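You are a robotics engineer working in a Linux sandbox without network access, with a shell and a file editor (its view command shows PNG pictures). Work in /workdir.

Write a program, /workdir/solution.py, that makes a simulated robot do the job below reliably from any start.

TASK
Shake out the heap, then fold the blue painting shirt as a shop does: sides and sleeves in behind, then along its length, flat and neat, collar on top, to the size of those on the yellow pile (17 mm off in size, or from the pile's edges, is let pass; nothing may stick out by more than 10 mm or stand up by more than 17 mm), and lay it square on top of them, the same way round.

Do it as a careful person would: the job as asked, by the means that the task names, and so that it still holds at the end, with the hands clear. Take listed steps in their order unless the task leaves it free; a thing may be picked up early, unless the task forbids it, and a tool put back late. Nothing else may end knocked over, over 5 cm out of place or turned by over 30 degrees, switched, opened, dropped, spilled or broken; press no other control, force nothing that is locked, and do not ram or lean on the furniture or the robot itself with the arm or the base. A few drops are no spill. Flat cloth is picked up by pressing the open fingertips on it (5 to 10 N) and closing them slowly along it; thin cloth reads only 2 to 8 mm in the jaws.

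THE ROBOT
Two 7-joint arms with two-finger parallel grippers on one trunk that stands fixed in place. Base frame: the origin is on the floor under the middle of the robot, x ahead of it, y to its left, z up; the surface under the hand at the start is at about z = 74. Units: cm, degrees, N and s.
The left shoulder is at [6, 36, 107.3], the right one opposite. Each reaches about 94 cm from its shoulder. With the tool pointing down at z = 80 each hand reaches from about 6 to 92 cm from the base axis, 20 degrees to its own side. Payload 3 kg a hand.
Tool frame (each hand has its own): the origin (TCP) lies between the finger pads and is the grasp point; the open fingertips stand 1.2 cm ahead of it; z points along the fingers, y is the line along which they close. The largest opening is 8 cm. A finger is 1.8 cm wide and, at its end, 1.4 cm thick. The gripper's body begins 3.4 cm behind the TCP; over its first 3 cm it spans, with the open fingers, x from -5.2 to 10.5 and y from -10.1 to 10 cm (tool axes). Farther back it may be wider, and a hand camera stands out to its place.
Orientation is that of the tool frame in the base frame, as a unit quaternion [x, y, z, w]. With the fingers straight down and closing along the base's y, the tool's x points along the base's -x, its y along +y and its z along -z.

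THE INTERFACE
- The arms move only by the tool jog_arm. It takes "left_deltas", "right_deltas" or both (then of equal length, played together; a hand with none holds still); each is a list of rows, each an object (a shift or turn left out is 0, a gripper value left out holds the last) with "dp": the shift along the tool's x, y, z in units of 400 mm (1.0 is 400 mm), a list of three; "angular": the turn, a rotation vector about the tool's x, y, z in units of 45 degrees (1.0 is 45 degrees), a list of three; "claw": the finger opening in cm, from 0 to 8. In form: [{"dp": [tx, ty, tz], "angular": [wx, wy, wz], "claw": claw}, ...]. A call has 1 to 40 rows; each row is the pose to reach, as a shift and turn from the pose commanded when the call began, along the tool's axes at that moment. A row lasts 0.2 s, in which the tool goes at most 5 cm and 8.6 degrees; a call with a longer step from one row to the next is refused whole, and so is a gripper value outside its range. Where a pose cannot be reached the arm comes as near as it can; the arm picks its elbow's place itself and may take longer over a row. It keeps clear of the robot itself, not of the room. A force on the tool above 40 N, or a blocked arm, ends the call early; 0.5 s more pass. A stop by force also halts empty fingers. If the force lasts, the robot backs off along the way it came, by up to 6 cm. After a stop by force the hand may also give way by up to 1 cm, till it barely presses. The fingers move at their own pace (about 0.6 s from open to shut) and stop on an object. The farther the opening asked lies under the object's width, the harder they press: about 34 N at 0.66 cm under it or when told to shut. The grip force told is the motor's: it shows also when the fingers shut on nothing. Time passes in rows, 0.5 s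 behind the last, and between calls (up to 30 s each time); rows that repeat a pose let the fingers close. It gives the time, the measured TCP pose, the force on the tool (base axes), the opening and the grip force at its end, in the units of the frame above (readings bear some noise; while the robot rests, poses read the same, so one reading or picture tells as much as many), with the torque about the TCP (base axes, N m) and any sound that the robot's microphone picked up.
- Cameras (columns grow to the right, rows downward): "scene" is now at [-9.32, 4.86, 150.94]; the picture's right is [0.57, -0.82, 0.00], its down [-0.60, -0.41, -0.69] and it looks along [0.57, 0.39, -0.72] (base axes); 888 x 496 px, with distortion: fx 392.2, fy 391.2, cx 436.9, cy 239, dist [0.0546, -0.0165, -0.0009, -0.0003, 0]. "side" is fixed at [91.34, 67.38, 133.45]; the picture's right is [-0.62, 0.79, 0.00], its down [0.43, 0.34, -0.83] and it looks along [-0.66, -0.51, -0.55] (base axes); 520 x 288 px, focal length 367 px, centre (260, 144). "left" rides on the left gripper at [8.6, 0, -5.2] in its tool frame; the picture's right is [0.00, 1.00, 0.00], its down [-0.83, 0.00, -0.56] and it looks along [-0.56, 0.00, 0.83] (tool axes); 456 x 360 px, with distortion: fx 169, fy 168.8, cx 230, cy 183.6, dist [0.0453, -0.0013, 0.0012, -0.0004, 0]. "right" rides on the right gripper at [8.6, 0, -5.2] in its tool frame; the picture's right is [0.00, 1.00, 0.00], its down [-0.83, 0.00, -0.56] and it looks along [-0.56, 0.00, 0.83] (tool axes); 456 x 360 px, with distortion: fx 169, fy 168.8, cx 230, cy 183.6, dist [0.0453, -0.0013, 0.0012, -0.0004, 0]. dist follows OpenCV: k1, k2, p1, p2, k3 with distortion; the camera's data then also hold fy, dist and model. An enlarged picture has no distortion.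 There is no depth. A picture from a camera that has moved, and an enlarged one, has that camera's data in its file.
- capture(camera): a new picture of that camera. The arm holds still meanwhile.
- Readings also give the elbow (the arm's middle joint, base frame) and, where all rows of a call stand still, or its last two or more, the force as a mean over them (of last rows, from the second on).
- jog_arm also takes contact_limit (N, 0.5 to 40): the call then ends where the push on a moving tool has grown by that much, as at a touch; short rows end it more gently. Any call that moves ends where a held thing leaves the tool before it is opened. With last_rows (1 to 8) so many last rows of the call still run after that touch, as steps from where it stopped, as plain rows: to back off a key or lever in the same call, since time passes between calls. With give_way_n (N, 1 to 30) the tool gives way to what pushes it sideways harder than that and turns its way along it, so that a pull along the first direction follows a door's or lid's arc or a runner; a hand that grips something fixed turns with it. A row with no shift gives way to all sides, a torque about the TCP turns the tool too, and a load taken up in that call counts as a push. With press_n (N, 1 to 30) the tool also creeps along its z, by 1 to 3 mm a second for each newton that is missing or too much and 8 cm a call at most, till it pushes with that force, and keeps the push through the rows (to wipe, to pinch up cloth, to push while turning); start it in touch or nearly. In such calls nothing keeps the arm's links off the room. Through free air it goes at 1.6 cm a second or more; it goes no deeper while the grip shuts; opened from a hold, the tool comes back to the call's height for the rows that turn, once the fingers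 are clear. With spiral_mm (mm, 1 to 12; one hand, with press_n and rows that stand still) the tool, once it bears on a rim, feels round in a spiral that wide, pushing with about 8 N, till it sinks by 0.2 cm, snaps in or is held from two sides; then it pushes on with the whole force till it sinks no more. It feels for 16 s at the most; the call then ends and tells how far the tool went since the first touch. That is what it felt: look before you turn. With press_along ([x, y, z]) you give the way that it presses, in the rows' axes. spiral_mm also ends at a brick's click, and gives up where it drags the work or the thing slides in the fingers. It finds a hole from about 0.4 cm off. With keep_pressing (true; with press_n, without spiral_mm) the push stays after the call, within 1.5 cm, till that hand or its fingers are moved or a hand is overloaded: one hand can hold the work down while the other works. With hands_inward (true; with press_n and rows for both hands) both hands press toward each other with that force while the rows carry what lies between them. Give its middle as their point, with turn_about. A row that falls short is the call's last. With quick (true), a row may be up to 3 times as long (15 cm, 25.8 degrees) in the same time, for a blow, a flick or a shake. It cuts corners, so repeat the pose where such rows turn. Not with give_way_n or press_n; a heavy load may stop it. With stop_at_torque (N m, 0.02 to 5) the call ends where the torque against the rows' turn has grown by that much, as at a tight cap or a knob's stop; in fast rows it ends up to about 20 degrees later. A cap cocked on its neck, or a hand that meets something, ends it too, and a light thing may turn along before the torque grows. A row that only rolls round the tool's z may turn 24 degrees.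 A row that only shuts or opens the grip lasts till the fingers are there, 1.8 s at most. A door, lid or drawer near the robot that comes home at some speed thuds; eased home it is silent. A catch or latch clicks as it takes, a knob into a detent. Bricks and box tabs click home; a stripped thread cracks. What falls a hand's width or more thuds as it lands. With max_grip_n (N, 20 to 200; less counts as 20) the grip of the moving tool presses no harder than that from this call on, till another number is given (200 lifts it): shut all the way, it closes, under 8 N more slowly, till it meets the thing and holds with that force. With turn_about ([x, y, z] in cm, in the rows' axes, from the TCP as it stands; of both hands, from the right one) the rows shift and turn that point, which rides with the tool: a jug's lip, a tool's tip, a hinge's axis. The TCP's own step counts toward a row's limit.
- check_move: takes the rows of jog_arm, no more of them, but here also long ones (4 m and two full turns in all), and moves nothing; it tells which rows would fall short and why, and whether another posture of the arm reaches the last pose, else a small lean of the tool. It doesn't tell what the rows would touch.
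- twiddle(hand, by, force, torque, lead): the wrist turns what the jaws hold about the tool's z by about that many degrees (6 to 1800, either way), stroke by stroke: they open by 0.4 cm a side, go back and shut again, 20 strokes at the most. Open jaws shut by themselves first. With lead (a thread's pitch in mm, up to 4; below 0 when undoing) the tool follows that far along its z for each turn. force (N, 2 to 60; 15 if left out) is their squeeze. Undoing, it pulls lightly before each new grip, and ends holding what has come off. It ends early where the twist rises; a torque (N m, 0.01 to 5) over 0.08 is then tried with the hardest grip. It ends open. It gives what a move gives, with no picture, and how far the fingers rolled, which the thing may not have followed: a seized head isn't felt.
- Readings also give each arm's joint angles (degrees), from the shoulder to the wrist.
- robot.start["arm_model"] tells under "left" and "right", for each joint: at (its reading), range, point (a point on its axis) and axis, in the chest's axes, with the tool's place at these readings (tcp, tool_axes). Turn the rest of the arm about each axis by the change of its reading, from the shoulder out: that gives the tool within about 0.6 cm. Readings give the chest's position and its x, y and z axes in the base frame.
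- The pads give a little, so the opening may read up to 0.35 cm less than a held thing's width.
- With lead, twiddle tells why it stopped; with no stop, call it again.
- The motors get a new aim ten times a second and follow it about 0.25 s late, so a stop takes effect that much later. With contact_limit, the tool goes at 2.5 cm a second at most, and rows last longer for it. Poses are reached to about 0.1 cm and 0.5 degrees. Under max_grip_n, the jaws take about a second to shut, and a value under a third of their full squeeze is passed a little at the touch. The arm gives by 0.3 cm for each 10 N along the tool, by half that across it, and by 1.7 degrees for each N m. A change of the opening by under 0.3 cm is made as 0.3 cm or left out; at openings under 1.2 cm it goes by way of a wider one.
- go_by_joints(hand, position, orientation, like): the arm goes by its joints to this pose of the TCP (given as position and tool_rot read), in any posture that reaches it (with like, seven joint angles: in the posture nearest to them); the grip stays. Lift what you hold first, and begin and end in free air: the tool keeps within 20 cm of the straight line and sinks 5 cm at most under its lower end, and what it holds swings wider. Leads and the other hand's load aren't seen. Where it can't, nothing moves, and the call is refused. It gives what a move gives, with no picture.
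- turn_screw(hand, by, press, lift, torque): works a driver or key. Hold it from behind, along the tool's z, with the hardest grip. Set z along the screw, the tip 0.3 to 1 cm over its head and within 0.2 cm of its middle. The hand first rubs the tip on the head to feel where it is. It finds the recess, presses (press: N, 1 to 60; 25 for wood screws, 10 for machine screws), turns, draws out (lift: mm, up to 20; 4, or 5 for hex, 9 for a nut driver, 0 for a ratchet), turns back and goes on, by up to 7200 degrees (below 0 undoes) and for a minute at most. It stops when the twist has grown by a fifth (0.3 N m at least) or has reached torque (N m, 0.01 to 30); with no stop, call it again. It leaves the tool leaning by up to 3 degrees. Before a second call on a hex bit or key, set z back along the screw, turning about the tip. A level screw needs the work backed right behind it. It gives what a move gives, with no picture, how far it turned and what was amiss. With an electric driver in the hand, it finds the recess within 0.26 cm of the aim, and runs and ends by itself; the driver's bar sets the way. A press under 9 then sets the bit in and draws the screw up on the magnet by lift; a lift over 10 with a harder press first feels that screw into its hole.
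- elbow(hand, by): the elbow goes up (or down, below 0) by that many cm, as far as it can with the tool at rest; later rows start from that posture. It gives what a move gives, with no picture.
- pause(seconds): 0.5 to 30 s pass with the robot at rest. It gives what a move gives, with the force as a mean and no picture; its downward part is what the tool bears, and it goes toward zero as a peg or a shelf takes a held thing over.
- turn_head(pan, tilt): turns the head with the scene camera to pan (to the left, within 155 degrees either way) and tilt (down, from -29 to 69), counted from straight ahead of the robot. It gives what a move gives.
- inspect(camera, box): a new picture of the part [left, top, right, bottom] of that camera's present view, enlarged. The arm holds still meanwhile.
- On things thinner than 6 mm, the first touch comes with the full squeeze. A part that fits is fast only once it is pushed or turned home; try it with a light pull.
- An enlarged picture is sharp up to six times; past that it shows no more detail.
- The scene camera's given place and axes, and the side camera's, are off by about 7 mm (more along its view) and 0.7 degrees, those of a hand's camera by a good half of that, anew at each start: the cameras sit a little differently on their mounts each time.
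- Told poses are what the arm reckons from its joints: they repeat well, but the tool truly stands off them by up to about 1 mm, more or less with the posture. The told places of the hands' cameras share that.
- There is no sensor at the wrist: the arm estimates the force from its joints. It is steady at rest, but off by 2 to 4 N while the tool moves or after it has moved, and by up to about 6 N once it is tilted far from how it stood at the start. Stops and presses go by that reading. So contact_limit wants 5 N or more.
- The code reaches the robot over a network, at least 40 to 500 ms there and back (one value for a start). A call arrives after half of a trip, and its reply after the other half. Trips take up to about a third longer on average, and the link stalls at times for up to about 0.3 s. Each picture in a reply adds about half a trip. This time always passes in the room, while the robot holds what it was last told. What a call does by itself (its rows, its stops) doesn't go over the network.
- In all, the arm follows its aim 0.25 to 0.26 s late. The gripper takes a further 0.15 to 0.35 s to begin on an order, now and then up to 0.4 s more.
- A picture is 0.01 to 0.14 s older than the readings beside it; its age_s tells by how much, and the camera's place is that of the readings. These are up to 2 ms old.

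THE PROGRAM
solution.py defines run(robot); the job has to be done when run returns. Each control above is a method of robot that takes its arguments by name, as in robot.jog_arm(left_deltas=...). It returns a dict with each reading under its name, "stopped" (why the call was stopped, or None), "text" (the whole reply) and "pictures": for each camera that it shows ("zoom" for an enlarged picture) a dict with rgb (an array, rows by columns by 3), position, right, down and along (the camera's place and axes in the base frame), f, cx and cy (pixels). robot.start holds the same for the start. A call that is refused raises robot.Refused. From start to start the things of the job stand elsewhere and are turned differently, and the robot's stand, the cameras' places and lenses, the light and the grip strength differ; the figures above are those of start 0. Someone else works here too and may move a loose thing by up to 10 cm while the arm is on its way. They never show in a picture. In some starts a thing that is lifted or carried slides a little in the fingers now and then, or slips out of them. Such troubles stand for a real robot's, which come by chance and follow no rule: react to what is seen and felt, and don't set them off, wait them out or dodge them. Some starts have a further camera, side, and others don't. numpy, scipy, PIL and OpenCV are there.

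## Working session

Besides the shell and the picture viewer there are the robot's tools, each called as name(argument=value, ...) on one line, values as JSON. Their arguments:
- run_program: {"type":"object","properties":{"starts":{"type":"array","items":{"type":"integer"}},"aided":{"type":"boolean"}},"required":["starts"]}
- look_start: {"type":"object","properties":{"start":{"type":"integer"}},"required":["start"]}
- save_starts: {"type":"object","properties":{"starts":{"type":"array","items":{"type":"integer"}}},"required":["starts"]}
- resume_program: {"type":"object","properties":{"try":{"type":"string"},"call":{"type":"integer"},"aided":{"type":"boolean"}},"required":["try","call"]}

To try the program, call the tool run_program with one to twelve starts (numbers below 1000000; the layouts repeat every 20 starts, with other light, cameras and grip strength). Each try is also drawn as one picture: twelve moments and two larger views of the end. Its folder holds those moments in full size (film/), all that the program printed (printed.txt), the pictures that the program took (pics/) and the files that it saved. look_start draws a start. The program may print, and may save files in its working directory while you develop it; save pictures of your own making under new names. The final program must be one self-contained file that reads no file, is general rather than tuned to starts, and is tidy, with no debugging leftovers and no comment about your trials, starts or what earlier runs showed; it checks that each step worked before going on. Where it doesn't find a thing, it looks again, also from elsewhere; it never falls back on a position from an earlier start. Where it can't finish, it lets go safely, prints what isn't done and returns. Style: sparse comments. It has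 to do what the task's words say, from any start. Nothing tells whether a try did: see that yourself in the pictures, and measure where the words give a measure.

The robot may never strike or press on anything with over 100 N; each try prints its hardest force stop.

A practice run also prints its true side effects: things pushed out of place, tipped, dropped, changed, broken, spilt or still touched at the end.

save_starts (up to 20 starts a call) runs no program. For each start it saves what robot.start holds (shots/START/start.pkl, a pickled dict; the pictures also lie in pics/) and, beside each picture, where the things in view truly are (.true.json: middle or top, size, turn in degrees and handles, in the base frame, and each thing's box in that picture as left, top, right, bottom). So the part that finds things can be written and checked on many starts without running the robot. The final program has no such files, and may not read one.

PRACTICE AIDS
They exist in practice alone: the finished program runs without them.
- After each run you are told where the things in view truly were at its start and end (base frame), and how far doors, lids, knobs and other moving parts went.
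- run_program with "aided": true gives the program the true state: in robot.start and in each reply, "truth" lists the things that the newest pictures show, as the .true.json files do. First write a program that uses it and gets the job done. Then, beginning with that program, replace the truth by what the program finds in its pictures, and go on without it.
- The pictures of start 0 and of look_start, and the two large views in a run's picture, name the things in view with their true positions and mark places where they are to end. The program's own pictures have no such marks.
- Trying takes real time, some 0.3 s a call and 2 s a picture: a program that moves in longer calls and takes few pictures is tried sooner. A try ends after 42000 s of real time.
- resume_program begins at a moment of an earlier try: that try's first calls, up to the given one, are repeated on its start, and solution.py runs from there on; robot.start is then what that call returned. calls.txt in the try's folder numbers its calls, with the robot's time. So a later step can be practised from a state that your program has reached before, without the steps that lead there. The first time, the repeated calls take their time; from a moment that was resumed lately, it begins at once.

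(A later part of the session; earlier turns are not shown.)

```bash
cd /workdir/src; cat b_vision.py c_motion.py
```

```text
# ---------------------------------------------------------------- seeing

def project(picture, points):
    offset = points - np.asarray(picture['position'])
    depth = offset @ picture['along']
    x, y = (offset @ picture[axis] / np.maximum(depth, 1e-3) for axis in ('right', 'down'))
    k1, k2, p1, p2, k3 = picture.get('dist', np.zeros(5))
    r2 = np.minimum(x * x + y * y, 4)
    gain = 1 + r2 * (k1 + r2 * (k2 + r2 * k3))
    x, y = (x * gain + 2 * p1 * x * y + p2 * (r2 + 2 * x * x),
            y * gain + 2 * p2 * x * y + p1 * (r2 + 2 * y * y))
    pixels = np.stack([picture['f'] * x + picture['cx'],
                       picture.get('fy', picture['f']) * y + picture['cy']], -1)
    return np.where(depth[..., None] > 0, pixels, -9).astype(np.float32)


def from_above(picture, height, grid=GRID):
    """Log colours of a level plane, and where the picture shows it."""
    pixels = project(picture, np.dstack([grid, np.full(grid.shape[:2], height)]))
    seen = ((pixels >= 0) & (pixels <= np.array(picture['rgb'].shape[1::-1]) - 1)).all(-1)
    rgb = cv2.GaussianBlur(picture['rgb'], (0, 0), 0.7)
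    rgb = cv2.remap(rgb, pixels, None, cv2.INTER_LINEAR, borderMode=cv2.BORDER_REPLICATE)
    return np.log(rgb.astype(np.float32) + 8), seen


def balanced(colours, where):
    """Log colours relative to the grey of the table."""
    grey = where & (np.ptp(colours, axis=-1) < 0.3)
    return colours - np.median(colours[grey if grey.any() else where], axis=0)


def patches(mask):
    labels, count = ndi.label(mask)
    sizes = np.bincount(labels.ravel(), minlength=count + 1)
    sizes[0] = 0
    return labels, sizes


def count_spots(cloth):
    return int((patches(ndi.binary_fill_holes(cloth) & ~cloth)[1] >= 4).sum())


def find_table_front(picture):
    colours, seen = from_above(picture, TABLE)
    other = norm(balanced(colours, seen & (GRID[..., 0] > 45))) > 0.35
    beyond = ((other & seen).sum(1) > 0.7 * seen.sum(1)) & (GRID[:, 0, 0] < 45)
    if not beyond.any():
        raise Setback('the front edge of the table is not in view')
    return GRID[beyond, 0, 0].max()


def find_cloth(picture, colour, front, height=TABLE + 0.3):
    """The largest blue or yellow cloth on the table, or None."""
    colours, seen = from_above(picture, height)
    on_table = seen & (GRID[..., 0] > front + 0.5)
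    if not on_table.any():
        return None
    colours = balanced(colours, on_table)
    red, green, blue = np.moveaxis(colours, -1, 0)
    if colour == 'blue':
        plain = seen & (blue - red > 0.38) & (blue > green) & (blue > np.where(on_table, -1.7, -0.6))
    else:
        plain = on_table & (red - blue > 0.42) & (red - green < 0.3) & (red > -0.9)
    labels, sizes = patches(ndi.binary_opening(plain, iterations=2))
    if sizes.max() * CELL ** 2 < 60:
        return None
    body = labels == sizes.argmax()
    # Printed spots on the rim belong to the cloth.
    labels, sizes = patches(on_table & ~plain & (np.ptp(colours, axis=-1) > 0.25) & (colours.max(-1) > -0.5))
    spots = (sizes * CELL ** 2 < 9)[labels] & (labels > 0)
    whole = ndi.binary_closing(body | spots | plain & ndi.binary_dilation(body, iterations=3))
    whole = ndi.binary_fill_holes(ndi.binary_propagation(body, mask=ndi.binary_opening(whole) | body))
    return Shape(picture, whole, whole & plain, seen)


class Shape:
    """A cloth seen from above; its outline runs counter-clockwise in even steps."""
    STEP = 0.25

    def __init__(self, picture, mask, plain, seen):
        self.picture, self.mask, self.plain = picture, mask, plain
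        self.points = GRID[mask]
        self.centre = self.points.mean(0)
        self.cut_off = (ndi.binary_dilation(mask, iterations=2) & ~seen & (GRID[..., 0] > 36)).any()
        contour = max(cv2.findContours(mask.astype(np.uint8), cv2.RETR_EXTERNAL, cv2.CHAIN_APPROX_NONE)[0], key=len)
        line = ndi.gaussian_filter1d(GRID[contour[:, 0, 1], contour[:, 0, 0]], 1, axis=0, mode='wrap')
        if cv2.contourArea(line.astype(np.float32), True) < 0:
            line = line[::-1]
        line = np.vstack([line, line[:1]])
        run = np.r_[0, np.cumsum(norm(np.diff(line, axis=0)))]
        line = np.stack([np.interp(np.arange(0, run[-1], self.STEP), run, c) for c in line.T], -1)
        tangent = np.roll(line, -3, 0) - np.roll(line, 3, 0)
        self.normal = tangent[:, ::-1] * [1, -1] / np.maximum(norm(tangent), 1e-6)[:, None]
        self.outline = line + self.normal * CELL / 2

    def covers(self, points):
        cells = np.round((points - GRID[0, 0]) / CELL).astype(int)
        cells = np.clip(cells, 0, np.array(self.mask.shape) - 1)
        return self.mask[cells[..., 0], cells[..., 1]]

    def rim(self, inside, way):
        """Where a line from a point of the cloth leaves it for good."""
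        line = inside + np.arange(0, 40, 0.1)[:, None] * way
        hits = np.nonzero(self.covers(line))[0]
        if not len(hits):
            raise Setback('the shirt does not lie as expected')
        return line[hits[-1]]

    def farthest(self, way):
        return peak(self.outline, self.outline @ way)

    def bulk(self, points):
        """The area of cloth close around each point; it is least at a sharp tip."""
        return np.array([(norm(self.points - point) < 3).sum() for point in points]) * CELL ** 2

    def face_up(self):
        return count_spots(self.plain) >= 4

    def creases(self):
        """The places that are shaded by a crease or a seam."""
        light = from_above(self.picture, TABLE + 0.3)[0].mean(-1)
        inner = ndi.binary_erosion(self.plain, iterations=2).astype(float)
        wide, close = (ndi.gaussian_filter(light * inner, size) / (ndi.gaussian_filter(inner, size) + 1e-3)
                       for size in (8, 1.5))
        return GRID[inner * (wide - close) > 0.1]

    def side(self, facing):
        """The straight side that faces about this way: a point on it and the way it truly faces."""
        for _ in range(2):
            out = unit(facing)
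            points = self.outline[(self.normal @ out > 0.92) & ((self.outline - self.centre) @ out > 0)]
            if len(points) < 20:
                raise Setback('the cloth has no straight side')
            line = cv2.fitLine(points.astype(np.float32), cv2.DIST_HUBER, 0.2, 0.01, 0.01).ravel()
            facing = near(heading(line) + 90, facing, 180)
        return line[2:].astype(float), facing


class Collar:
    """Two points of an outline taken as the corners of the collar, with the shoulders beside them."""

    def __init__(self, shape, first, last):
        self.picture = shape.picture
        line = np.roll(shape.outline, -first, 0)
        count = (last - first) % len(line)
        a, b = line[0], line[count]
        width = norm(b - a)
        self.middle, self.facing = (a + b) / 2, heading(b - a) - 90
        up, across = unit(self.facing), unit(self.facing + 90)
        depth = (a - line[:count + 1]) @ up
        bow = np.sin(np.linspace(0, np.pi, count + 1)) ** 0.7
        dip = depth @ bow / (bow @ bow)
        self.back = self.middle - up * dip
        self.misfit = ((width - 9.6) / 1.1) ** 2 + ((dip - 1.3) / 0.5) ** 2 + np.mean((depth - dip * bow) ** 2) / 0.03
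        behind = self.middle - np.array([[4, 0], [8, 0], [8, 5], [8, -5], [12, 0]]) @ [up, across]
        self.misfit += 10 * (~shape.covers(behind)).sum()
        self.width, self.shoulders = width, []
        for flank, out in ((line[:-45:-1], -across), (line[count:count + 44], across)):
            end = 14
            while end < 34 and self.bulge(flank[5:end + 3]) < 0.6:
                end += 1
            way = (flank[end] - flank[5]) / norm(flank[end] - flank[5])
            slope = heading([way @ out, -way @ up])
            step = (self.middle - flank[8]) @ up
            self.misfit += ((slope - 24) / 14) ** 2 + ((step - 1.4) / 0.7) ** 2
            self.shoulders.append(flank[:end] - 1.2 * (up * (way @ out) - out * (way @ up)))

    def holds(self, most):
        """A point inside each shoulder seam, the right one at most this far out, and their distance when taut."""
        right, left = self.shoulders[0][:int(most / Shape.STEP)], self.shoulders[1]
        return right[-1], left[-1], self.width - 0.8 + 0.87 * (norm(right[-1] - right[0]) + norm(left[-1] - left[0]))

    @cached_property
    def face_up(self):
        """Whether the deep seam of the front neckline shows, as a dark line that can be followed round."""
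        turn, out = np.meshgrid(np.radians(np.linspace(-72, 72, 40)), np.arange(-1.6, 1.6, 0.08), indexing='ij')
        local = np.dstack([-1.7 - (4.6 + out) * np.cos(turn), (5.4 + out) * np.sin(turn)])
        colours, _ = from_above(self.picture, TABLE + 0.4, self.middle + local @ axes_of(self.facing))
        light = ndi.gaussian_filter(colours.mean(-1), (1, 0.5))
        dark = np.clip((np.minimum(light[:, :-10], light[:, 10:]) - light[:, 5:-5]) / 0.08, 0, 1)
        trail = np.zeros(dark.shape[1])
        for row in dark:
            trail = ndi.maximum_filter1d(trail, 3) + row
        return trail.max() / len(dark) > 0.46

    def local(self, points):
        return (points - self.middle) @ axes_of(self.facing).T

    @staticmethod
    def bulge(line):
        return np.abs((line - line[0]) @ unit(heading(line[-1] - line[0]) + 90)).max()


def find_collar(shape, misfit):
    """The outline's best collar, or None; one that shows the neckline may fit less well."""
    before, after = np.roll(shape.normal, 3, 0), np.roll(shape.normal, -3, 0)
    bend = np.arctan2(before[:, 0] * after[:, 1] - before[:, 1] * after[:, 0], (before * after).sum(1))
    corners = np.nonzero((bend > 0.35) & (bend == ndi.maximum_filter1d(bend, 9, mode='wrap')))[0]
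    collars = [Collar(shape, first, last) for first, last in product(corners, corners)
               if 7.5 < (last - first) % len(bend) * shape.STEP < 14]
    found = [(collar.misfit - 6 * collar.face_up, collar) for collar in collars
             if collar.misfit < misfit + 2 and (collar.misfit < misfit or collar.face_up)]
    return min(found, key=lambda option: option[0])[1] if found else None


class Pile:
    """The top yellow shirt; `facing` points from its fold to its collar."""

    def __init__(self, shape, top):
        self.top = top
        self.hull = cv2.convexHull(shape.outline.astype(np.float32))
        _, (a, b), angle = cv2.minAreaRect(self.hull)
        facing = angle if a > b else angle + 90
        facing = (shape.side(facing - 90)[1] + shape.side(facing + 90)[1]) / 2
        printed = GRID[ndi.binary_erosion(shape.mask, iterations=3) & ~shape.plain]
        if len(printed) and (printed.mean(0) - shape.centre) @ unit(facing) > 0:
            facing += 180
        self.facing = near(facing, 0)
        axes = axes_of(self.facing)
        local = shape.outline @ axes.T
        self.length, self.width = np.ptp(local, axis=0)
        self.centre = np.array([(local[:, 0].min() + local[:, 0].max()) / 2, shape.centre @ axes[1]]) @ axes

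    def at(self, along, across):
        return self.centre + along * unit(self.facing) + across * unit(self.facing + 90)

    def distance(self, point):
        return -cv2.pointPolygonTest(self.hull, (float(point[0]), float(point[1])), True)


# ---------------------------------------------------------------- moving

def attitude(pose):
    yaw, lean_x, lean_y = np.radians(pose[3:6])
    return Rotation.from_rotvec([lean_y, -lean_x, 0]) * Rotation.from_rotvec([0, 0, yaw]) * DOWN


def tips_at(point, height, yaw, lean=(0, 0), opening=0.0):
    """The pose that has the fingertips around a point, with their lowest edge at this height."""
    pose = np.r_[point, 0, yaw, lean, opening].astype(float)
    axes = attitude(pose).as_matrix()
    pose[:2] -= 0.9 * axes[:2, 2]
    pose[2] = height + np.abs(axes[2]) @ (0.9, opening / 2 + 1.4, 1.2)
    return pose


def fingertips(pose):
    return pose[:2] + 0.9 * attitude(pose).apply([0, 0, 1])[:2]


def shifted(pose, way=(0, 0), up=0.0, opening=None):
    pose = pose + np.r_[way, up, 0, 0, 0, 0]
    if opening is not None:
        pose[6] = opening
    return pose


def stretch(hand, pose):
    """Distance from shoulder to wrist; the arm is straight at about 71.7."""
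    axis = attitude(pose).apply([0, 0, 1])
    arm = pose[:3] - 21 * axis - SHOULDER[hand]
    return np.hypot(norm(arm - (arm @ axis) * axis) - 8.8, arm @ axis)


def outward(hand, point):
    return heading(point[:2] - SHOULDER[hand][:2])


def easy_yaw(hand, point):
    """The yaw in the middle of the wrist's range."""
    return outward(hand, point) + (30 if hand == 'right' else -30)


def turn_between(a, b):
    return abs(b[3] - a[3]) + norm(b[4:6] - a[4:6])


class Arms:
    """Moves the hands in step through keys: dicts of a pose per hand and, if wanted, a 'step' per row."""

    def __init__(self, robot):
        self.robot = robot
        self.pose = {hand: np.r_[np.zeros(6), robot.start[hand + '_grip_width']] for hand in HANDS}
        self.read(robot.start)

    def read(self, reply):
        self.state = reply
        for hand in HANDS:
            turn = Rotation.from_quat(reply[hand + '_tool_rot'])
            axis = turn.apply([0, 0, 1])
            lean = np.degrees(np.arctan2(norm(axis[:2]), -axis[2])) * unit(heading(axis))
            yaw = -(attitude(np.r_[0, 0, 0, 0, lean]).inv() * turn).as_rotvec(degrees=True)[2]
            old = self.pose[hand]
            self.pose[hand] = np.r_[reply[hand + '_position'], near(yaw, old[3]), lean, old[6]]

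    def grip(self, hand):
        return self.state[hand + '_grip_width']

    def holds(self, hand):
        return self.pose[hand][6] == 0 and self.grip(hand) > 0.08

    def trace(self, keys, coarse=False):
        paths = {hand: [self.pose[hand]] for hand in HANDS if any(hand in key for key in keys)}
        for key in keys if paths else ():
            step, turn = (30, 45) if coarse else (key.get('step', 4.6), 8.4)
            legs = [(path, key.get(hand, path[-1])) for hand, path in paths.items()]
            count = max(int(max(norm(end[:3] - path[-1][:3]) / step, turn_between(path[-1], end) / turn)) + 1
                        for path, end in legs)
            for path, end in legs:
                leg = np.linspace(path[-1], end, count + 1)[1:]
                leg[:, 6] = end[6]
                path.extend(leg)
        return {hand: path[1:] for hand, path in paths.items()}

    def rows(self, paths):
        calls = {}
        for hand, path in paths.items():
            start = self.pose[hand]
            back, opening, turn = attitude(start).inv(), start[6], np.zeros(3)
            rows = calls[hand + '_deltas'] = []
            for pose in path:
                short = (back * attitude(pose)).as_rotvec(degrees=True)
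                turn = min(short, short * (1 - 360 / max(norm(short), 1e-6)), key=lambda way: norm(way - turn))
                rows.append({'dp': (back.apply(pose[:3] - start[:3]) / 40).tolist(), 'angular': (turn / 45).tolist()})
                if pose[6] != opening:
                    opening = rows[-1]['claw'] = float(pose[6])
        return calls

    def reaches(self, keys):
        paths = {hand: path[:40] for hand, path in self.trace(keys, coarse=True).items()}
        return 'every row is in reach' in self.robot.check_move(**self.rows(paths))['text']

    def jog(self, paths, **options):
        try:
            reply = self.robot.jog_arm(**self.rows(paths), **options)
        except self.robot.Refused as refusal:
            raise Setback(f'a move was refused: {refusal}') from refusal
        for hand, path in paths.items():
            self.pose[hand] = path[-1]
        self.read(reply)
        if reply['stopped']:
            raise Setback(f"a move was stopped: {reply['stopped']}")

    def move(self, *keys, holding=(), exact=True):
        paths = self.trace(keys)
        while any(paths.values()):
            count = max(1, min(sum(turn_between(self.pose[hand], pose) < 165 for pose in path[:40])
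                               for hand, path in paths.items()))
            self.jog({hand: path[:count] for hand, path in paths.items()})
            for hand, path in paths.items():
                if exact and norm(self.pose[hand][:3] - path[count - 1][:3]) > 1.5:
                    raise Setback(f'the {hand} hand fell short')
            paths = {hand: path[count:] for hand, path in paths.items()}
        self.check(holding)

    def check(self, hands):
        for hand in hands:
            if not self.holds(hand):
                raise Setback(f'the {hand} hand has no hold of the cloth')

    def shake(self, hands, depth, times):
        paths = {hand: [shifted(self.pose[hand], up=-depth), self.pose[hand]] * times + [self.pose[hand]] * 2
                 for hand in hands}
        self.jog(paths, quick=True)
        self.check(hands)

    def pull_taut(self, most):
        """Moves the left hand away from the right one until the cloth pulls; returns their distance."""
        apart = fingertips(self.pose['left']) - fingertips(self.pose['right'])
        way, start = unit(heading(apart)), self.pose['left']
        path = [shifted(start, way * more) for more in np.arange(0.5, most - norm(apart), 0.5)[:40]]
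        if path:
            with suppress(Setback):
                self.jog({'left': path}, contact_limit=5)
        self.check(HANDS)
        return norm(fingertips(self.pose['left']) - fingertips(self.pose['right'])) - 1

    def pinch(self, hands, force, creep=np.zeros(2), wait=1):
        """Presses the open fingertips on the cloth and, after some rows, shuts them; creep keeps one in place."""
        count = int((max(self.pose[hand][6] for hand in hands) - 1.2) / 0.5)
        paths = {}
        for hand in hands:
            pose = self.pose[hand]
            openings = [*[pose[6]] * wait, *np.linspace(pose[6], 1.2, count + 1), 0]
            paths[hand] = [shifted(pose, creep * (pose[6] - max(opening, 0.6)) / 2, 0, opening) for opening in openings]
        self.jog(paths, press_n=force)
        if not all(map(self.holds, hands)):
            raise Miss('a pinch caught nothing')

    def release(self, hands, sweep=np.zeros(2), opening=4.0, rise=8):
        """Opens, strokes the pinched ridge flat and rises."""
        low = {}
        for hand in hands:
            pose = self.pose[hand]
            low[hand] = shifted(pose, up=abs(attitude(pose).as_matrix()[2, 1]) * opening / 2, opening=opening)
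        self.move(low, *({hand: shifted(low[hand], sweep * part, up) for hand in hands}
                         for part, up in ((0.5, 0), (1, 0), (1, rise))))

    def settle(self, hand, pose):
        """Goes to a pose by the joints if the arm has not got there, or only in a twisted posture."""
        joints = self.state[hand + '_joint angles']
        if abs(joints[2]) > 60 or abs(joints[4]) > 90 or norm(self.pose[hand][:3] - pose[:3]) > 1.5:
            with suppress(self.robot.Refused):
                reply = self.robot.go_by_joints(hand=hand, position=pose[:3].tolist(), like=ELBOW_UP,
                                                orientation=attitude(pose).as_quat().tolist())
                self.pose[hand] = pose
                self.read(reply)
```

```bash
cd /workdir/src; cat fin.py tr.py z_dev.py y_all.py build.sh lg.sh seq.py keep.sh y_res.py y_e.py y_pat.py y_place.py; ls /workdir /workdir/keep; ls /workdir/runs 2>/dev/null | tail -20
```

```text
"""Final packets: python3 fin.py runs..."""
from seq import *
ims=[];lab=[]
for r in sys.argv[1:]:
    E=looks(r); res=[e for e in E if 'see_result' in e[1]]; st=[e for e in E if 'stereo' in e[1]]; k=int(r.split('start')[1])%20
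    if not res: continue
    ms=[e for e in E if 'measure_strip' in e[1]][-1]
    ims.append(draw(r,ms,box=(32,84,2,54),s=9)); lab.append(r+' strip')
    for e in (res[0],res[-1]): ims.append(onpile(r,e[0],s=14)); lab.append(f'p{e[0]}')
    if st:
        im,H=hmap(P(r,st[0][0]),P(r,st[1][0]),PL[k]['centre'],78,83); ims.append(im); lab.append('med %.1f p99 %.1f'%(np.median(H),np.percentile(H,99)))
    else: ims.append(ims[-1]*0); lab.append('')
montage(ims,4,labels=lab)
"""True corners of strip and packet in the pile's frame: python3 tr.py runs..."""
import sys,re,ast,numpy as np
sys.path.insert(0,'/workdir/dev')
from piles import P
for r in sys.argv[1:]:
    L=open(f'/workdir/runs/{r}/printed.txt').read().split('\n'); t=P[int(r.split('start')[1])%20]; a=np.radians(t['yaw']+90)
    A=np.array([[np.cos(a),np.sin(a)],[-np.sin(a),np.cos(a)]]); print('==',r,t['size'],t['yaw']+90)
    for i,l in enumerate(L):
        if 'inspect' in l and re.search('see_result|measure_strip|fold_second|fold_first',l) and 'truth' in L[i+1]:
            m=re.search(r'corners=(\S+) own_corners=(\S+) neck=(\S+) top_z=(\S+)',L[i+1]); C,O,N=[np.array(ast.literal_eval(m[k])) for k in (1,2,3)]
            f=(lambda p:((p[...,:2]-t['centre'][:2])@A.T).round(1).tolist()) if 'see_result' in l else (lambda p:p[...,:2].tolist())
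            print(l.split()[-1].split('/')[-3][:11],'C',f(C),'O',f(O),'N',f(N),m[4])


# ================================================================ dev epilogue
import sys as _sys, time as _time, pickle as _pickle, traceback as _tb
_T0 = _time.time()
_plain_run = run


def _where():
    f, names = _sys._getframe(2), []
    while f:
        if f.f_code.co_name not in ('run', 'work', 'jog', 'move', '<genexpr>', '<listcomp>', 'call', '<module>', 'stage', 'reaches', 'insist', 'lay_out') and f.f_globals is globals():
            names.append(f.f_code.co_name)
        f = f.f_back
    return '/'.join(names[::-1])


class Logged:
    def __init__(self, robot):
        self.r, self.start, self.Refused, self.n = robot, robot.start, robot.Refused, 0

    def __getattr__(self, name):
        def call(**kw):
            tag = _where()
            reply = getattr(self.r, name)(**kw)
            self.n += 1
            if name == 'check_move':
                if 'every row' not in reply['text']:
                    print(f'  #{self.n} CHECK {tag}: ' + reply['text'].replace('\n', ' ')[:260])
                return reply
            if name in ('capture', 'inspect'):
                print(f'  #{self.n} {name} {kw.get("camera")} {tag}')
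                for t in reply.get('truth') or []:
                    if 'blue painting' in t['name']:
                        print('     truth', *(f'{k}={t.get(k)}'.replace(' ', '') for k in ('corners', 'own_corners', 'neck', 'top_z')))
                        break
                return reply
            s = f'#{self.n} t={reply["time_s"]:.1f} r={_time.time() - _T0:.0f} {tag if name == "jog_arm" else name}'
            for h in HANDS:
                s += ' | %s %s w%.2f F%s q%s' % (h[0], np.round(reply[h + '_position'], 1).tolist(), reply[h + '_grip_width'],
                                                 np.round(reply[h + '_contact_force']).astype(int).tolist(),
                                                 np.round(reply[h + '_joint angles']).astype(int)[[2, 4, 5]].tolist())
            print(s.replace(', ', ','), reply['stopped'] or '', flush=True)
            for where, cameras in SNAP.items():
                if name == 'jog_arm' and tag.endswith(where):
                    for camera in cameras:
                        self.r.capture(camera=camera)
                        self.n += 1
                        print(f'  #{self.n} snap {camera}')
            return reply
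        return call


def run(robot):
    try:
        stage(Logged(robot))
    except Exception:
        print(_tb.format_exc())


def sideviews(job):
    """Low oblique views of the finished pile."""
    pile = job.pile
    for way in (pile.facing - 90, pile.facing):
        target = np.r_[pile.centre, pile.top]
        for yaw in (way,):
            pose = np.r_[0, 0, 0, yaw, 35 * unit(yaw), 8].astype(float)
            axes = attitude(pose)
            pose[:3] = target - 30 * axes.apply([-0.56, 0, 0.83]) - axes.apply(HAND_CAMERA)
            pose[2] = max(pose[2], pile.top + 9)
            key = {'left': pose}
            if job.arms.reaches([key]):
                job.arms.move(key, exact=False)
                job.robot.inspect(camera='left', box=[128, 90, 332, 250])


def stereo(job, centre, top):
    for side in (-1, 1):
        pose = np.r_[centre + (1, 6 * side), top + 30, 0, -15, 0, 8].astype(float)
        pose[:3] -= attitude(pose).apply(HAND_CAMERA)
        job.arms.move(job.withdraw(), {'left': pose, 'right': PARK}, exact=False)
        job.robot.inspect(camera='left', box=[125 - 32 * side, 35, 335 - 32 * side, 205])

SNAP = {'spread/shake': ['scene'], 'lay_by_shoulders/shake': ['scene'], 'lay_on_pile': ['scene']}
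TIME_LIMIT = 330
_find_collar = find_collar


def find_collar(shape, misfit):
    best = _find_collar(shape, misfit)
    loose = _find_collar(shape, 30)
    print('   area %.0f' % (shape.mask.sum() * CELL ** 2), 'spots', count_spots(shape.plain), 'collar', best and round(best.misfit, 1), 'loose',
          loose and (round(loose.misfit, 1), bool(loose.face_up), [len(s) / 4 for s in loose.shoulders], np.round(loose.middle).tolist(), round(loose.facing)))
    return best


_see_result = Job.see_result


def see_result(self):
    outline, beyond = _see_result(self)
    print('   beyond', np.round(beyond, 1))
    return outline, beyond


Job.see_result = see_result


def stage(robot):
    global Job
    plain = Job
    jobs = []
    Job = lambda robot: jobs.append(plain(robot)) or jobs[0]
    _plain_run(robot)
    job = jobs[0]
    p = job.pile
    print('front', job.front, 'err', job.camera_error, 'pile', p.centre, p.facing, p.length, p.width, p.top)
    if p.distance(job.arms.pose['left']) < 12:
        stereo(job, p.centre, p.top + 2)


_is_smooth = Job.is_smooth


def is_smooth(self, shirt, collar):
    creases = shirt.creases()
    local = collar.local(creases[creases[:, 0] > self.front + 1])
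    print('   creases %.0f' % (((np.abs(local[:, 1]) < 12.5) & (norm(local) > 8.5)).sum() * CELL ** 2))
    return _is_smooth(self, shirt, collar)


Job.is_smooth = is_smooth
SNAP = {'lay_on_pile': ['scene']}
#!/bin/bash
cd /workdir/src; cat a_head.py b_vision.py c_motion.py d_job.py "$@" > /workdir/solution.py
cat a_head.py b_vision.py c_motion.py d_job.py > /tmp/clean.py
#!/bin/bash
for r in "$@"; do echo == $r; grep -E "creases|area|beyond|Trying|Not done|lies on|CHECK|release|pinch |stopped|Error" /workdir/runs/$r/printed.txt | sed -E 's/ F\[[^]]*\] q\[[^]]*\]//g; s/np.float64//; s/ r=[0-9]+//' | cut -c1-170; done
import sys,re,ast
from v import *
def looks(r):
    """(picture number, tag, truth line, notes) for each inspect / capture right"""
    L=open(f'/workdir/runs/{r}/printed.txt').read().split('\n'); files=sorted(f for f in os.listdir(f'/workdir/runs/{r}/pics') if f.endswith('png'))
    ev=[(i,l) for i,l in enumerate(L) if re.match(r'  #\d+ (inspect|capture|snap)',l)]
    files=files[len(files)-len(ev):]; out=[]; 
    for (i,l),f in zip(ev,files):
        t=[x for x in L[:i] if x.startswith('#')]; t=t[-1].split()[1] if t else ''
        out.append((int(f[:3]),l.split(None,1)[1],L[i+1] if 'truth' in L[i+1] else '',t,l.split()[0]))
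    return out
def draw(r,e,box=(28,88,12,80),s=5):
    im=O(r,e[0],box=box,s=s)
    m=re.search(r'own_corners=(\S+) neck=(\S+)',e[2])
    if m:
        for p,c,n in zip(ast.literal_eval(m[1])+[ast.literal_eval(m[2])],[(255,0,0)]*2+[(255,255,0)]*2+[(0,255,0)],'HHSSN'):
            cv2.putText(im,n,(int((box[3]-p[1])*s)-4,int((box[1]-p[0])*s)+4),0,.45,c,2)
    return im
if __name__=='__main__':
    ims=[];lab=[]
    for r in sys.argv[2:]:
        for e in looks(r):
            if re.search(sys.argv[1],e[1]): ims.append(draw(r,e)); lab.append(f'{r[-7:]} p{e[0]} {e[4]} {e[3]} {e[1].split("/")[-1][:8]}')
    montage(ims,6,labels=lab)
#!/bin/bash
for r in "$@"; do mkdir -p /workdir/keep/$r; cp -r /workdir/runs/$r/pics /workdir/keep/$r/kept; done

SNAP = {'lay_by_shoulders/shake': ['scene']}


def make(robot, front, err, centre, facing, length, width, top):
    job = Job(robot)
    job.front, job.camera_error = front, np.array(err)
    p = job.pile = Pile.__new__(Pile)
    p.top, p.centre, p.facing, p.length, p.width = top, np.array(centre), facing, length, width
    p.hull = cv2.convexHull(np.array([p.at(a * length / 2, b * width / 2) for a in (-1, 1) for b in (-1, 1)], np.float32))
    return job


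def job0(robot):
    return make(robot, 34.6, [-0.039, 0.096], [59.12, 10.2], 23.26, 22.9, 19.06, 78.05)


def seen(job, misfit=16):
    shirt = job.see_shirt(WORK_AREA - (0, 4))
    collar = find_collar(shirt, misfit)
    print('   collar', collar and (round(collar.misfit, 1), collar.face_up, [len(s) / 4 for s in collar.shoulders], collar.middle.round(1), round(collar.facing)))
    return shirt, collar


def stage(robot):
    job = job0(robot)
    shirt, collar = seen(job, 7)
    job.lay_by_shoulders(collar, 2.7)
    shirt, collar = seen(job)
    if job.shoulder_plans(collar, 9):
        job.lay_by_shoulders(collar, 9)
        shirt, collar = seen(job)

SNAP = {}


def stage(robot):
    job = Job(robot)
    job.front = 34.6
    arms = job.arms
    c, f, top = np.array([69., 7.1]), -16, 78.2
    ahead, across = unit(f), unit(f + 90)
    keys = []
    for s, lateral in ((-2, 4.5), (2, 4.5), (6, 4.5), (6, -4.5), (2, -4.5), (-2, -4.5), (1, 0), (4.5, 0)):
        p = c + s * ahead + lateral * across
        keys += [{'left': tips_at(p, top + h, f, (0, 0), 3)} for h in (5, 1.0, 1.0, 5)]
    arms.move(*keys)
    stereo(job, c, top + 2)
    keys = [{'left': tips_at(c + 7 * ahead + lateral * across, top + h, f + 90, (0, 0), 3), 'step': step}
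            for lateral, h, step in ((13.5, 6, 4.5), (13.5, -0.7, 4), (10.6, -0.7, 1), (10.6, -0.7, 1), (12.5, 0, 2), (12.5, 6, 4))]
    arms.move(*keys)
    stereo(job, c, top + 2)
    print(job.look(c, 36)['f'])

SNAP = {'lay_on_pile/pinch': HANDS, 'lay_on_pile': ['scene', 'left', 'right']}


def stage(robot):
    job = Job(robot)
    job.front, job.camera_error = 34.6, np.array([-0.07, 0.07])
    job.measure_pile(job.look(np.array([69., 7]), 36), 77.8)
    strip = job.measure_strip(np.array([60., 30]), 0)
    print('strip', strip)
    job.lay_on_pile(*strip)
    print(job.check_result())
/workdir:
dev
keep
pics
runs
shots
solution.py
src
start0

/workdir/keep:
031_start21
031_start26
031_start33
031_start57
025_start15
025_start17
026_start16
026_start18
026_start19
026_start3
027_start3
028_start0
028_start18
028_start19
028_start3
029_start0
030_start20
030_start28
030_start37
030_start38
031_start21
031_start26
031_start33
031_start57
```

```bash
cd /workdir/src; sed -n 222,256p d_job.py; python3 fin.py 031_start21 031_start26 031_start33; python3 tr.py 031_start21 031_start26 031_start33; cat v.py; nproc; free -g
```

```text
            right = peak(points, -norm(points - laid[0] + (0, 6)))
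            corner, other = (peak(points, points @ unit(way)) for way in (40, -40))
            by_sleeves = abs(norm(corner - other) - 30) < 3.5 and abs(heading(corner - other) - 90) < 18
            if not by_sleeves or other[0] < laid[0][0] + 14 or laid[2] > 1:
                return [peak(points, points[:, 0] - 0.6 * shirt.bulk(points))]
            return [peak(points, -norm(points - laid[1] - (0, 6)))] if shirt.face_up() else [right, corner]
        apart = norm(points[:, None] - points) * in_reach[:, None] * (points[:, None, 1] < points[:, 1] - 15)
        if apart.max() > 33:
            return list(points[list(np.unravel_index(apart.argmax(), apart.shape))])
        return [peak(points, 0.3 * norm(points - shirt.centre) - shirt.bulk(points))]

    # ---- laying out by the shoulders

    def shoulder_hold(self, span, point, height, way, apart=8):
        return {'right': self.carry('right', point, TABLE + height, way, apart * unit(way)),
                'left': self.carry('left', point + span * unit(way), TABLE + height, way - 180, -apart * unit(way))}

    def shoulder_plans(self, collar, most):
        if not collar or not collar.face_up or abs(near(collar.facing, -25) + 25) > 65:
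            return []
        if min(map(len, collar.shoulders)) * Shape.STEP < 4:
            return []
        right, left, span = collar.holds(most)
        way = near(heading(left - right), 90)
        high = np.array([self.front + 19.5, 49 - span])
        rest = [self.shoulder_hold(span, right, 8, way + np.clip(82 - way, -15, 15)),
                self.shoulder_hold(span, (right + high) / 2, 27, (way + 2 * 82) / 3),
                self.shoulder_hold(span, high, 47, 82)]
        return [({'right': r, 'left': l}, rest) for tilt in (6, 18)
                for r in self.grips('right', right, way, 4, tilt)[:3]
                for l in self.grips('left', left, way - 180, 4, tilt)[:1]]

    def collar_site(self, far):
        """Where the collar is to lie: as far as the right hand gets, or where it can take its shoulder again."""
        spot = np.array([self.front + 36, np.clip(self.pile.hull[:, 0, 1].max() + 4, 22, 28)])
== 031_start21 [18.9, 22.9, 2.1] 4.0
fold_first_ C [[38.2, 24.1], [74.0, 23.2], [78.6, 50.0], [40.1, 54.7]] O [[40.3, 53.8], [38.5, 23.9], [63.9, 18.7], [70.9, 49.4]] N [79.6, 36.2] 76.9
fold_second C [[36.9, 45.0], [37.2, 21.4], [77.6, 20.8], [76.4, 43.9]] O [[37.3, 44.2], [37.8, 25.8], [70.8, 34.8], [69.1, 43.2]] N [78.7, 29.8] 76.6
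measure_str C [[38.9, 39.3], [37.8, 22.3], [79.6, 22.0], [78.7, 39.6]] O [[38.2, 34.1], [38.8, 27.1], [70.6, 35.4], [72.3, 26.5]] N [79.5, 31.0] 76.4
see_result C [[-12.7, -8.2], [8.1, -12.1], [10.2, 7.4], [-10.9, 8.0]] O [[7.3, 4.1], [3.6, -5.7], [2.8, 1.0], [4.1, -4.5]] N [9.7, -2.3] 81.7
see_result C [[-12.8, -8.1], [7.6, -12.3], [9.9, 7.8], [-10.8, 8.8]] O [[7.4, 4.5], [3.7, -5.5], [2.8, 1.2], [4.3, -4.3]] N [9.8, -2.0] 80.8
see_result C [[-13.0, -7.6], [7.6, -12.1], [10.0, 8.0], [-10.7, 9.4]] O [[7.5, 4.9], [3.8, -5.3], [2.9, 1.5], [4.4, -4.0]] N [9.9, -1.7] 80.7
== 031_start26 [18.9, 22.9, 2.1] -11.0
fold_first_ C [[38.6, 26.6], [68.8, 14.4], [78.5, 50.5], [41.8, 54.7]] O [[41.9, 53.6], [38.6, 26.6], [67.8, 13.7], [70.2, 53.1]] N [80.3, 34.6] 76.9
fold_second C [[37.5, 45.1], [37.1, 20.1], [78.9, 20.8], [70.1, 52.5]] O [[37.7, 44.1], [38.0, 24.6], [71.4, 35.2], [70.0, 52.3]] N [79.0, 29.2] 75.8
measure_str C [[37.9, 36.3], [38.0, 21.0], [80.1, 22.8], [78.5, 38.7]] O [[38.1, 31.5], [38.7, 25.4], [70.7, 37.2], [73.0, 23.7]] N [79.3, 31.2] 76.8
see_result C [[-10.5, -8.0], [9.9, -8.8], [10.4, 8.8], [-10.1, 7.5]] O [[5.1, 4.6], [6.2, -3.6], [4.0, 1.5], [6.4, -4.1]] N [10.1, 0.1] 82.6
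see_result C [[-11.1, -7.5], [8.7, -9.1], [10.1, 9.2], [-10.5, 8.6]] O [[4.9, 5.0], [6.3, -3.2], [3.7, 1.9], [6.4, -3.9]] N [10.2, 0.5] 81.7
== 031_start33 [18.9, 22.9, 2.1] -27.0
fold_first_ C [[40.5, 55.3], [39.3, 23.9], [81.6, 31.3], [71.8, 57.5]] O [[40.6, 54.7], [39.3, 23.9], [62.8, 19.7], [69.6, 58.5]] N [80.0, 36.6] 77.1
fold_second C [[36.8, 46.3], [36.7, 22.8], [77.9, 22.1], [70.4, 54.7]] O [[37.0, 45.6], [38.0, 28.3], [71.0, 36.2], [70.4, 54.7]] N [78.4, 30.9] 76.2
measure_str C [[38.4, 40.0], [38.6, 23.2], [79.2, 23.6], [79.1, 39.3]] O [[37.8, 34.1], [38.6, 30.2], [70.6, 37.5], [70.4, 25.4]] N [78.9, 31.4] 76.2
see_result C [[-10.2, -7.8], [11.0, -7.1], [9.6, 10.5], [-10.1, 7.7]] O [[5.5, 5.6], [5.4, -7.1], [2.9, 1.2], [5.8, -4.0]] N [10.5, 0.9] 82.4
see_result C [[-10.6, -7.6], [11.5, -6.4], [9.6, 10.9], [-10.6, 8.3]] O [[5.8, 5.9], [6.1, -7.3], [2.9, 1.2], [6.5, -3.9]] N [11.2, 1.4] 81.5
see_result C [[-10.8, -7.5], [11.5, -6.3], [10.5, 10.2], [-10.7, 8.6]] O [[6.0, 6.1], [6.4, -7.2], [2.8, 1.3], [6.6, -3.8]] N [11.2, 1.6] 81.1
import sys; sys.path.insert(0,'/workdir/dev')
from vis import load,ortho,montage
import glob,cv2,numpy as np
def P(run,n): return load(glob.glob(f'/workdir/runs/{run}/pics/{n:03d}_*.png')[0])
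def O(run,n,z=74.3,box=(28,92,8,68),s=8): return ortho(P(run,n),z,*box,s=s)
from piles import P as PL, corners
import os
def NS(r): return sorted(int(f[:3]) for f in os.listdir('/workdir/runs/'+r+'/pics') if f.endswith('png'))
def onpile(r,n,z=79,s=16):
    k=int(r.split('start')[1])%20; c=np.round(PL[k]['centre']).astype(int); box=(c[0]-17,c[0]+17,c[1]-17,c[1]+17)
    im=ortho(P(r,n),z,*box,s=s,grid=False); C=corners(PL[k])
    cv2.polylines(im,[np.c_[(box[3]-C[:,1])*s,(box[1]-C[:,0])*s].astype(np.int32)],True,(255,0,255)); return im
from vis import project
from scipy import ndimage as ndi
def hmap(a,b,c,z0,z1,half=15,s=8):
    box=(int(c[0]-half),int(c[0]+half),int(c[1]-half),int(c[1]+half)); zs=np.arange(z0,z1,.1); S=[]
    def hp(p,z):
        g=ortho(p,z,*box,s=s,grid=False).astype(np.float32).sum(2); g=np.log(g+10); return cv2.GaussianBlur(g,(0,0),.7)-cv2.GaussianBlur(g,(0,0),3)
    for z in zs:
        A,B=hp(a,z),hp(b,z); G=lambda x:cv2.GaussianBlur(x,(0,0),4.5)
        S.append(G(A*B)/np.sqrt(G(A*A)*G(B*B)+1e-12))
    S=np.array(S); H=zs[S.argmax(0)]; q=S.max(0)
    im=ortho(a,np.median(H[q>.4]),*box,s=s,grid=False); blue=(im[...,2].astype(int)-im[...,0]>40)
    ok=ndi.binary_erosion(blue,iterations=5)&(q>.3); H=ndi.median_filter(H,5)
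    col=cv2.applyColorMap(np.clip((H-z0)/(z1-z0)*255,0,255).astype(np.uint8),cv2.COLORMAP_TURBO)[...,::-1].copy(); col[~ok]=im[~ok]//2
    col=cv2.resize(col,None,fx=2,fy=2)
    for i in range(16,H.shape[0],24):
        for j in range(16,H.shape[1],24):
            if ok[i,j]: cv2.putText(col,'%.1f'%(H[i,j]-z0),(2*j-12,2*i+4),0,.4,(0,0,0))
    return col,H[ok]
2
               total        used        free      shared  buff/cache   available
Mem:               3           0           3           0           0           3
Swap:              0           0           0
```

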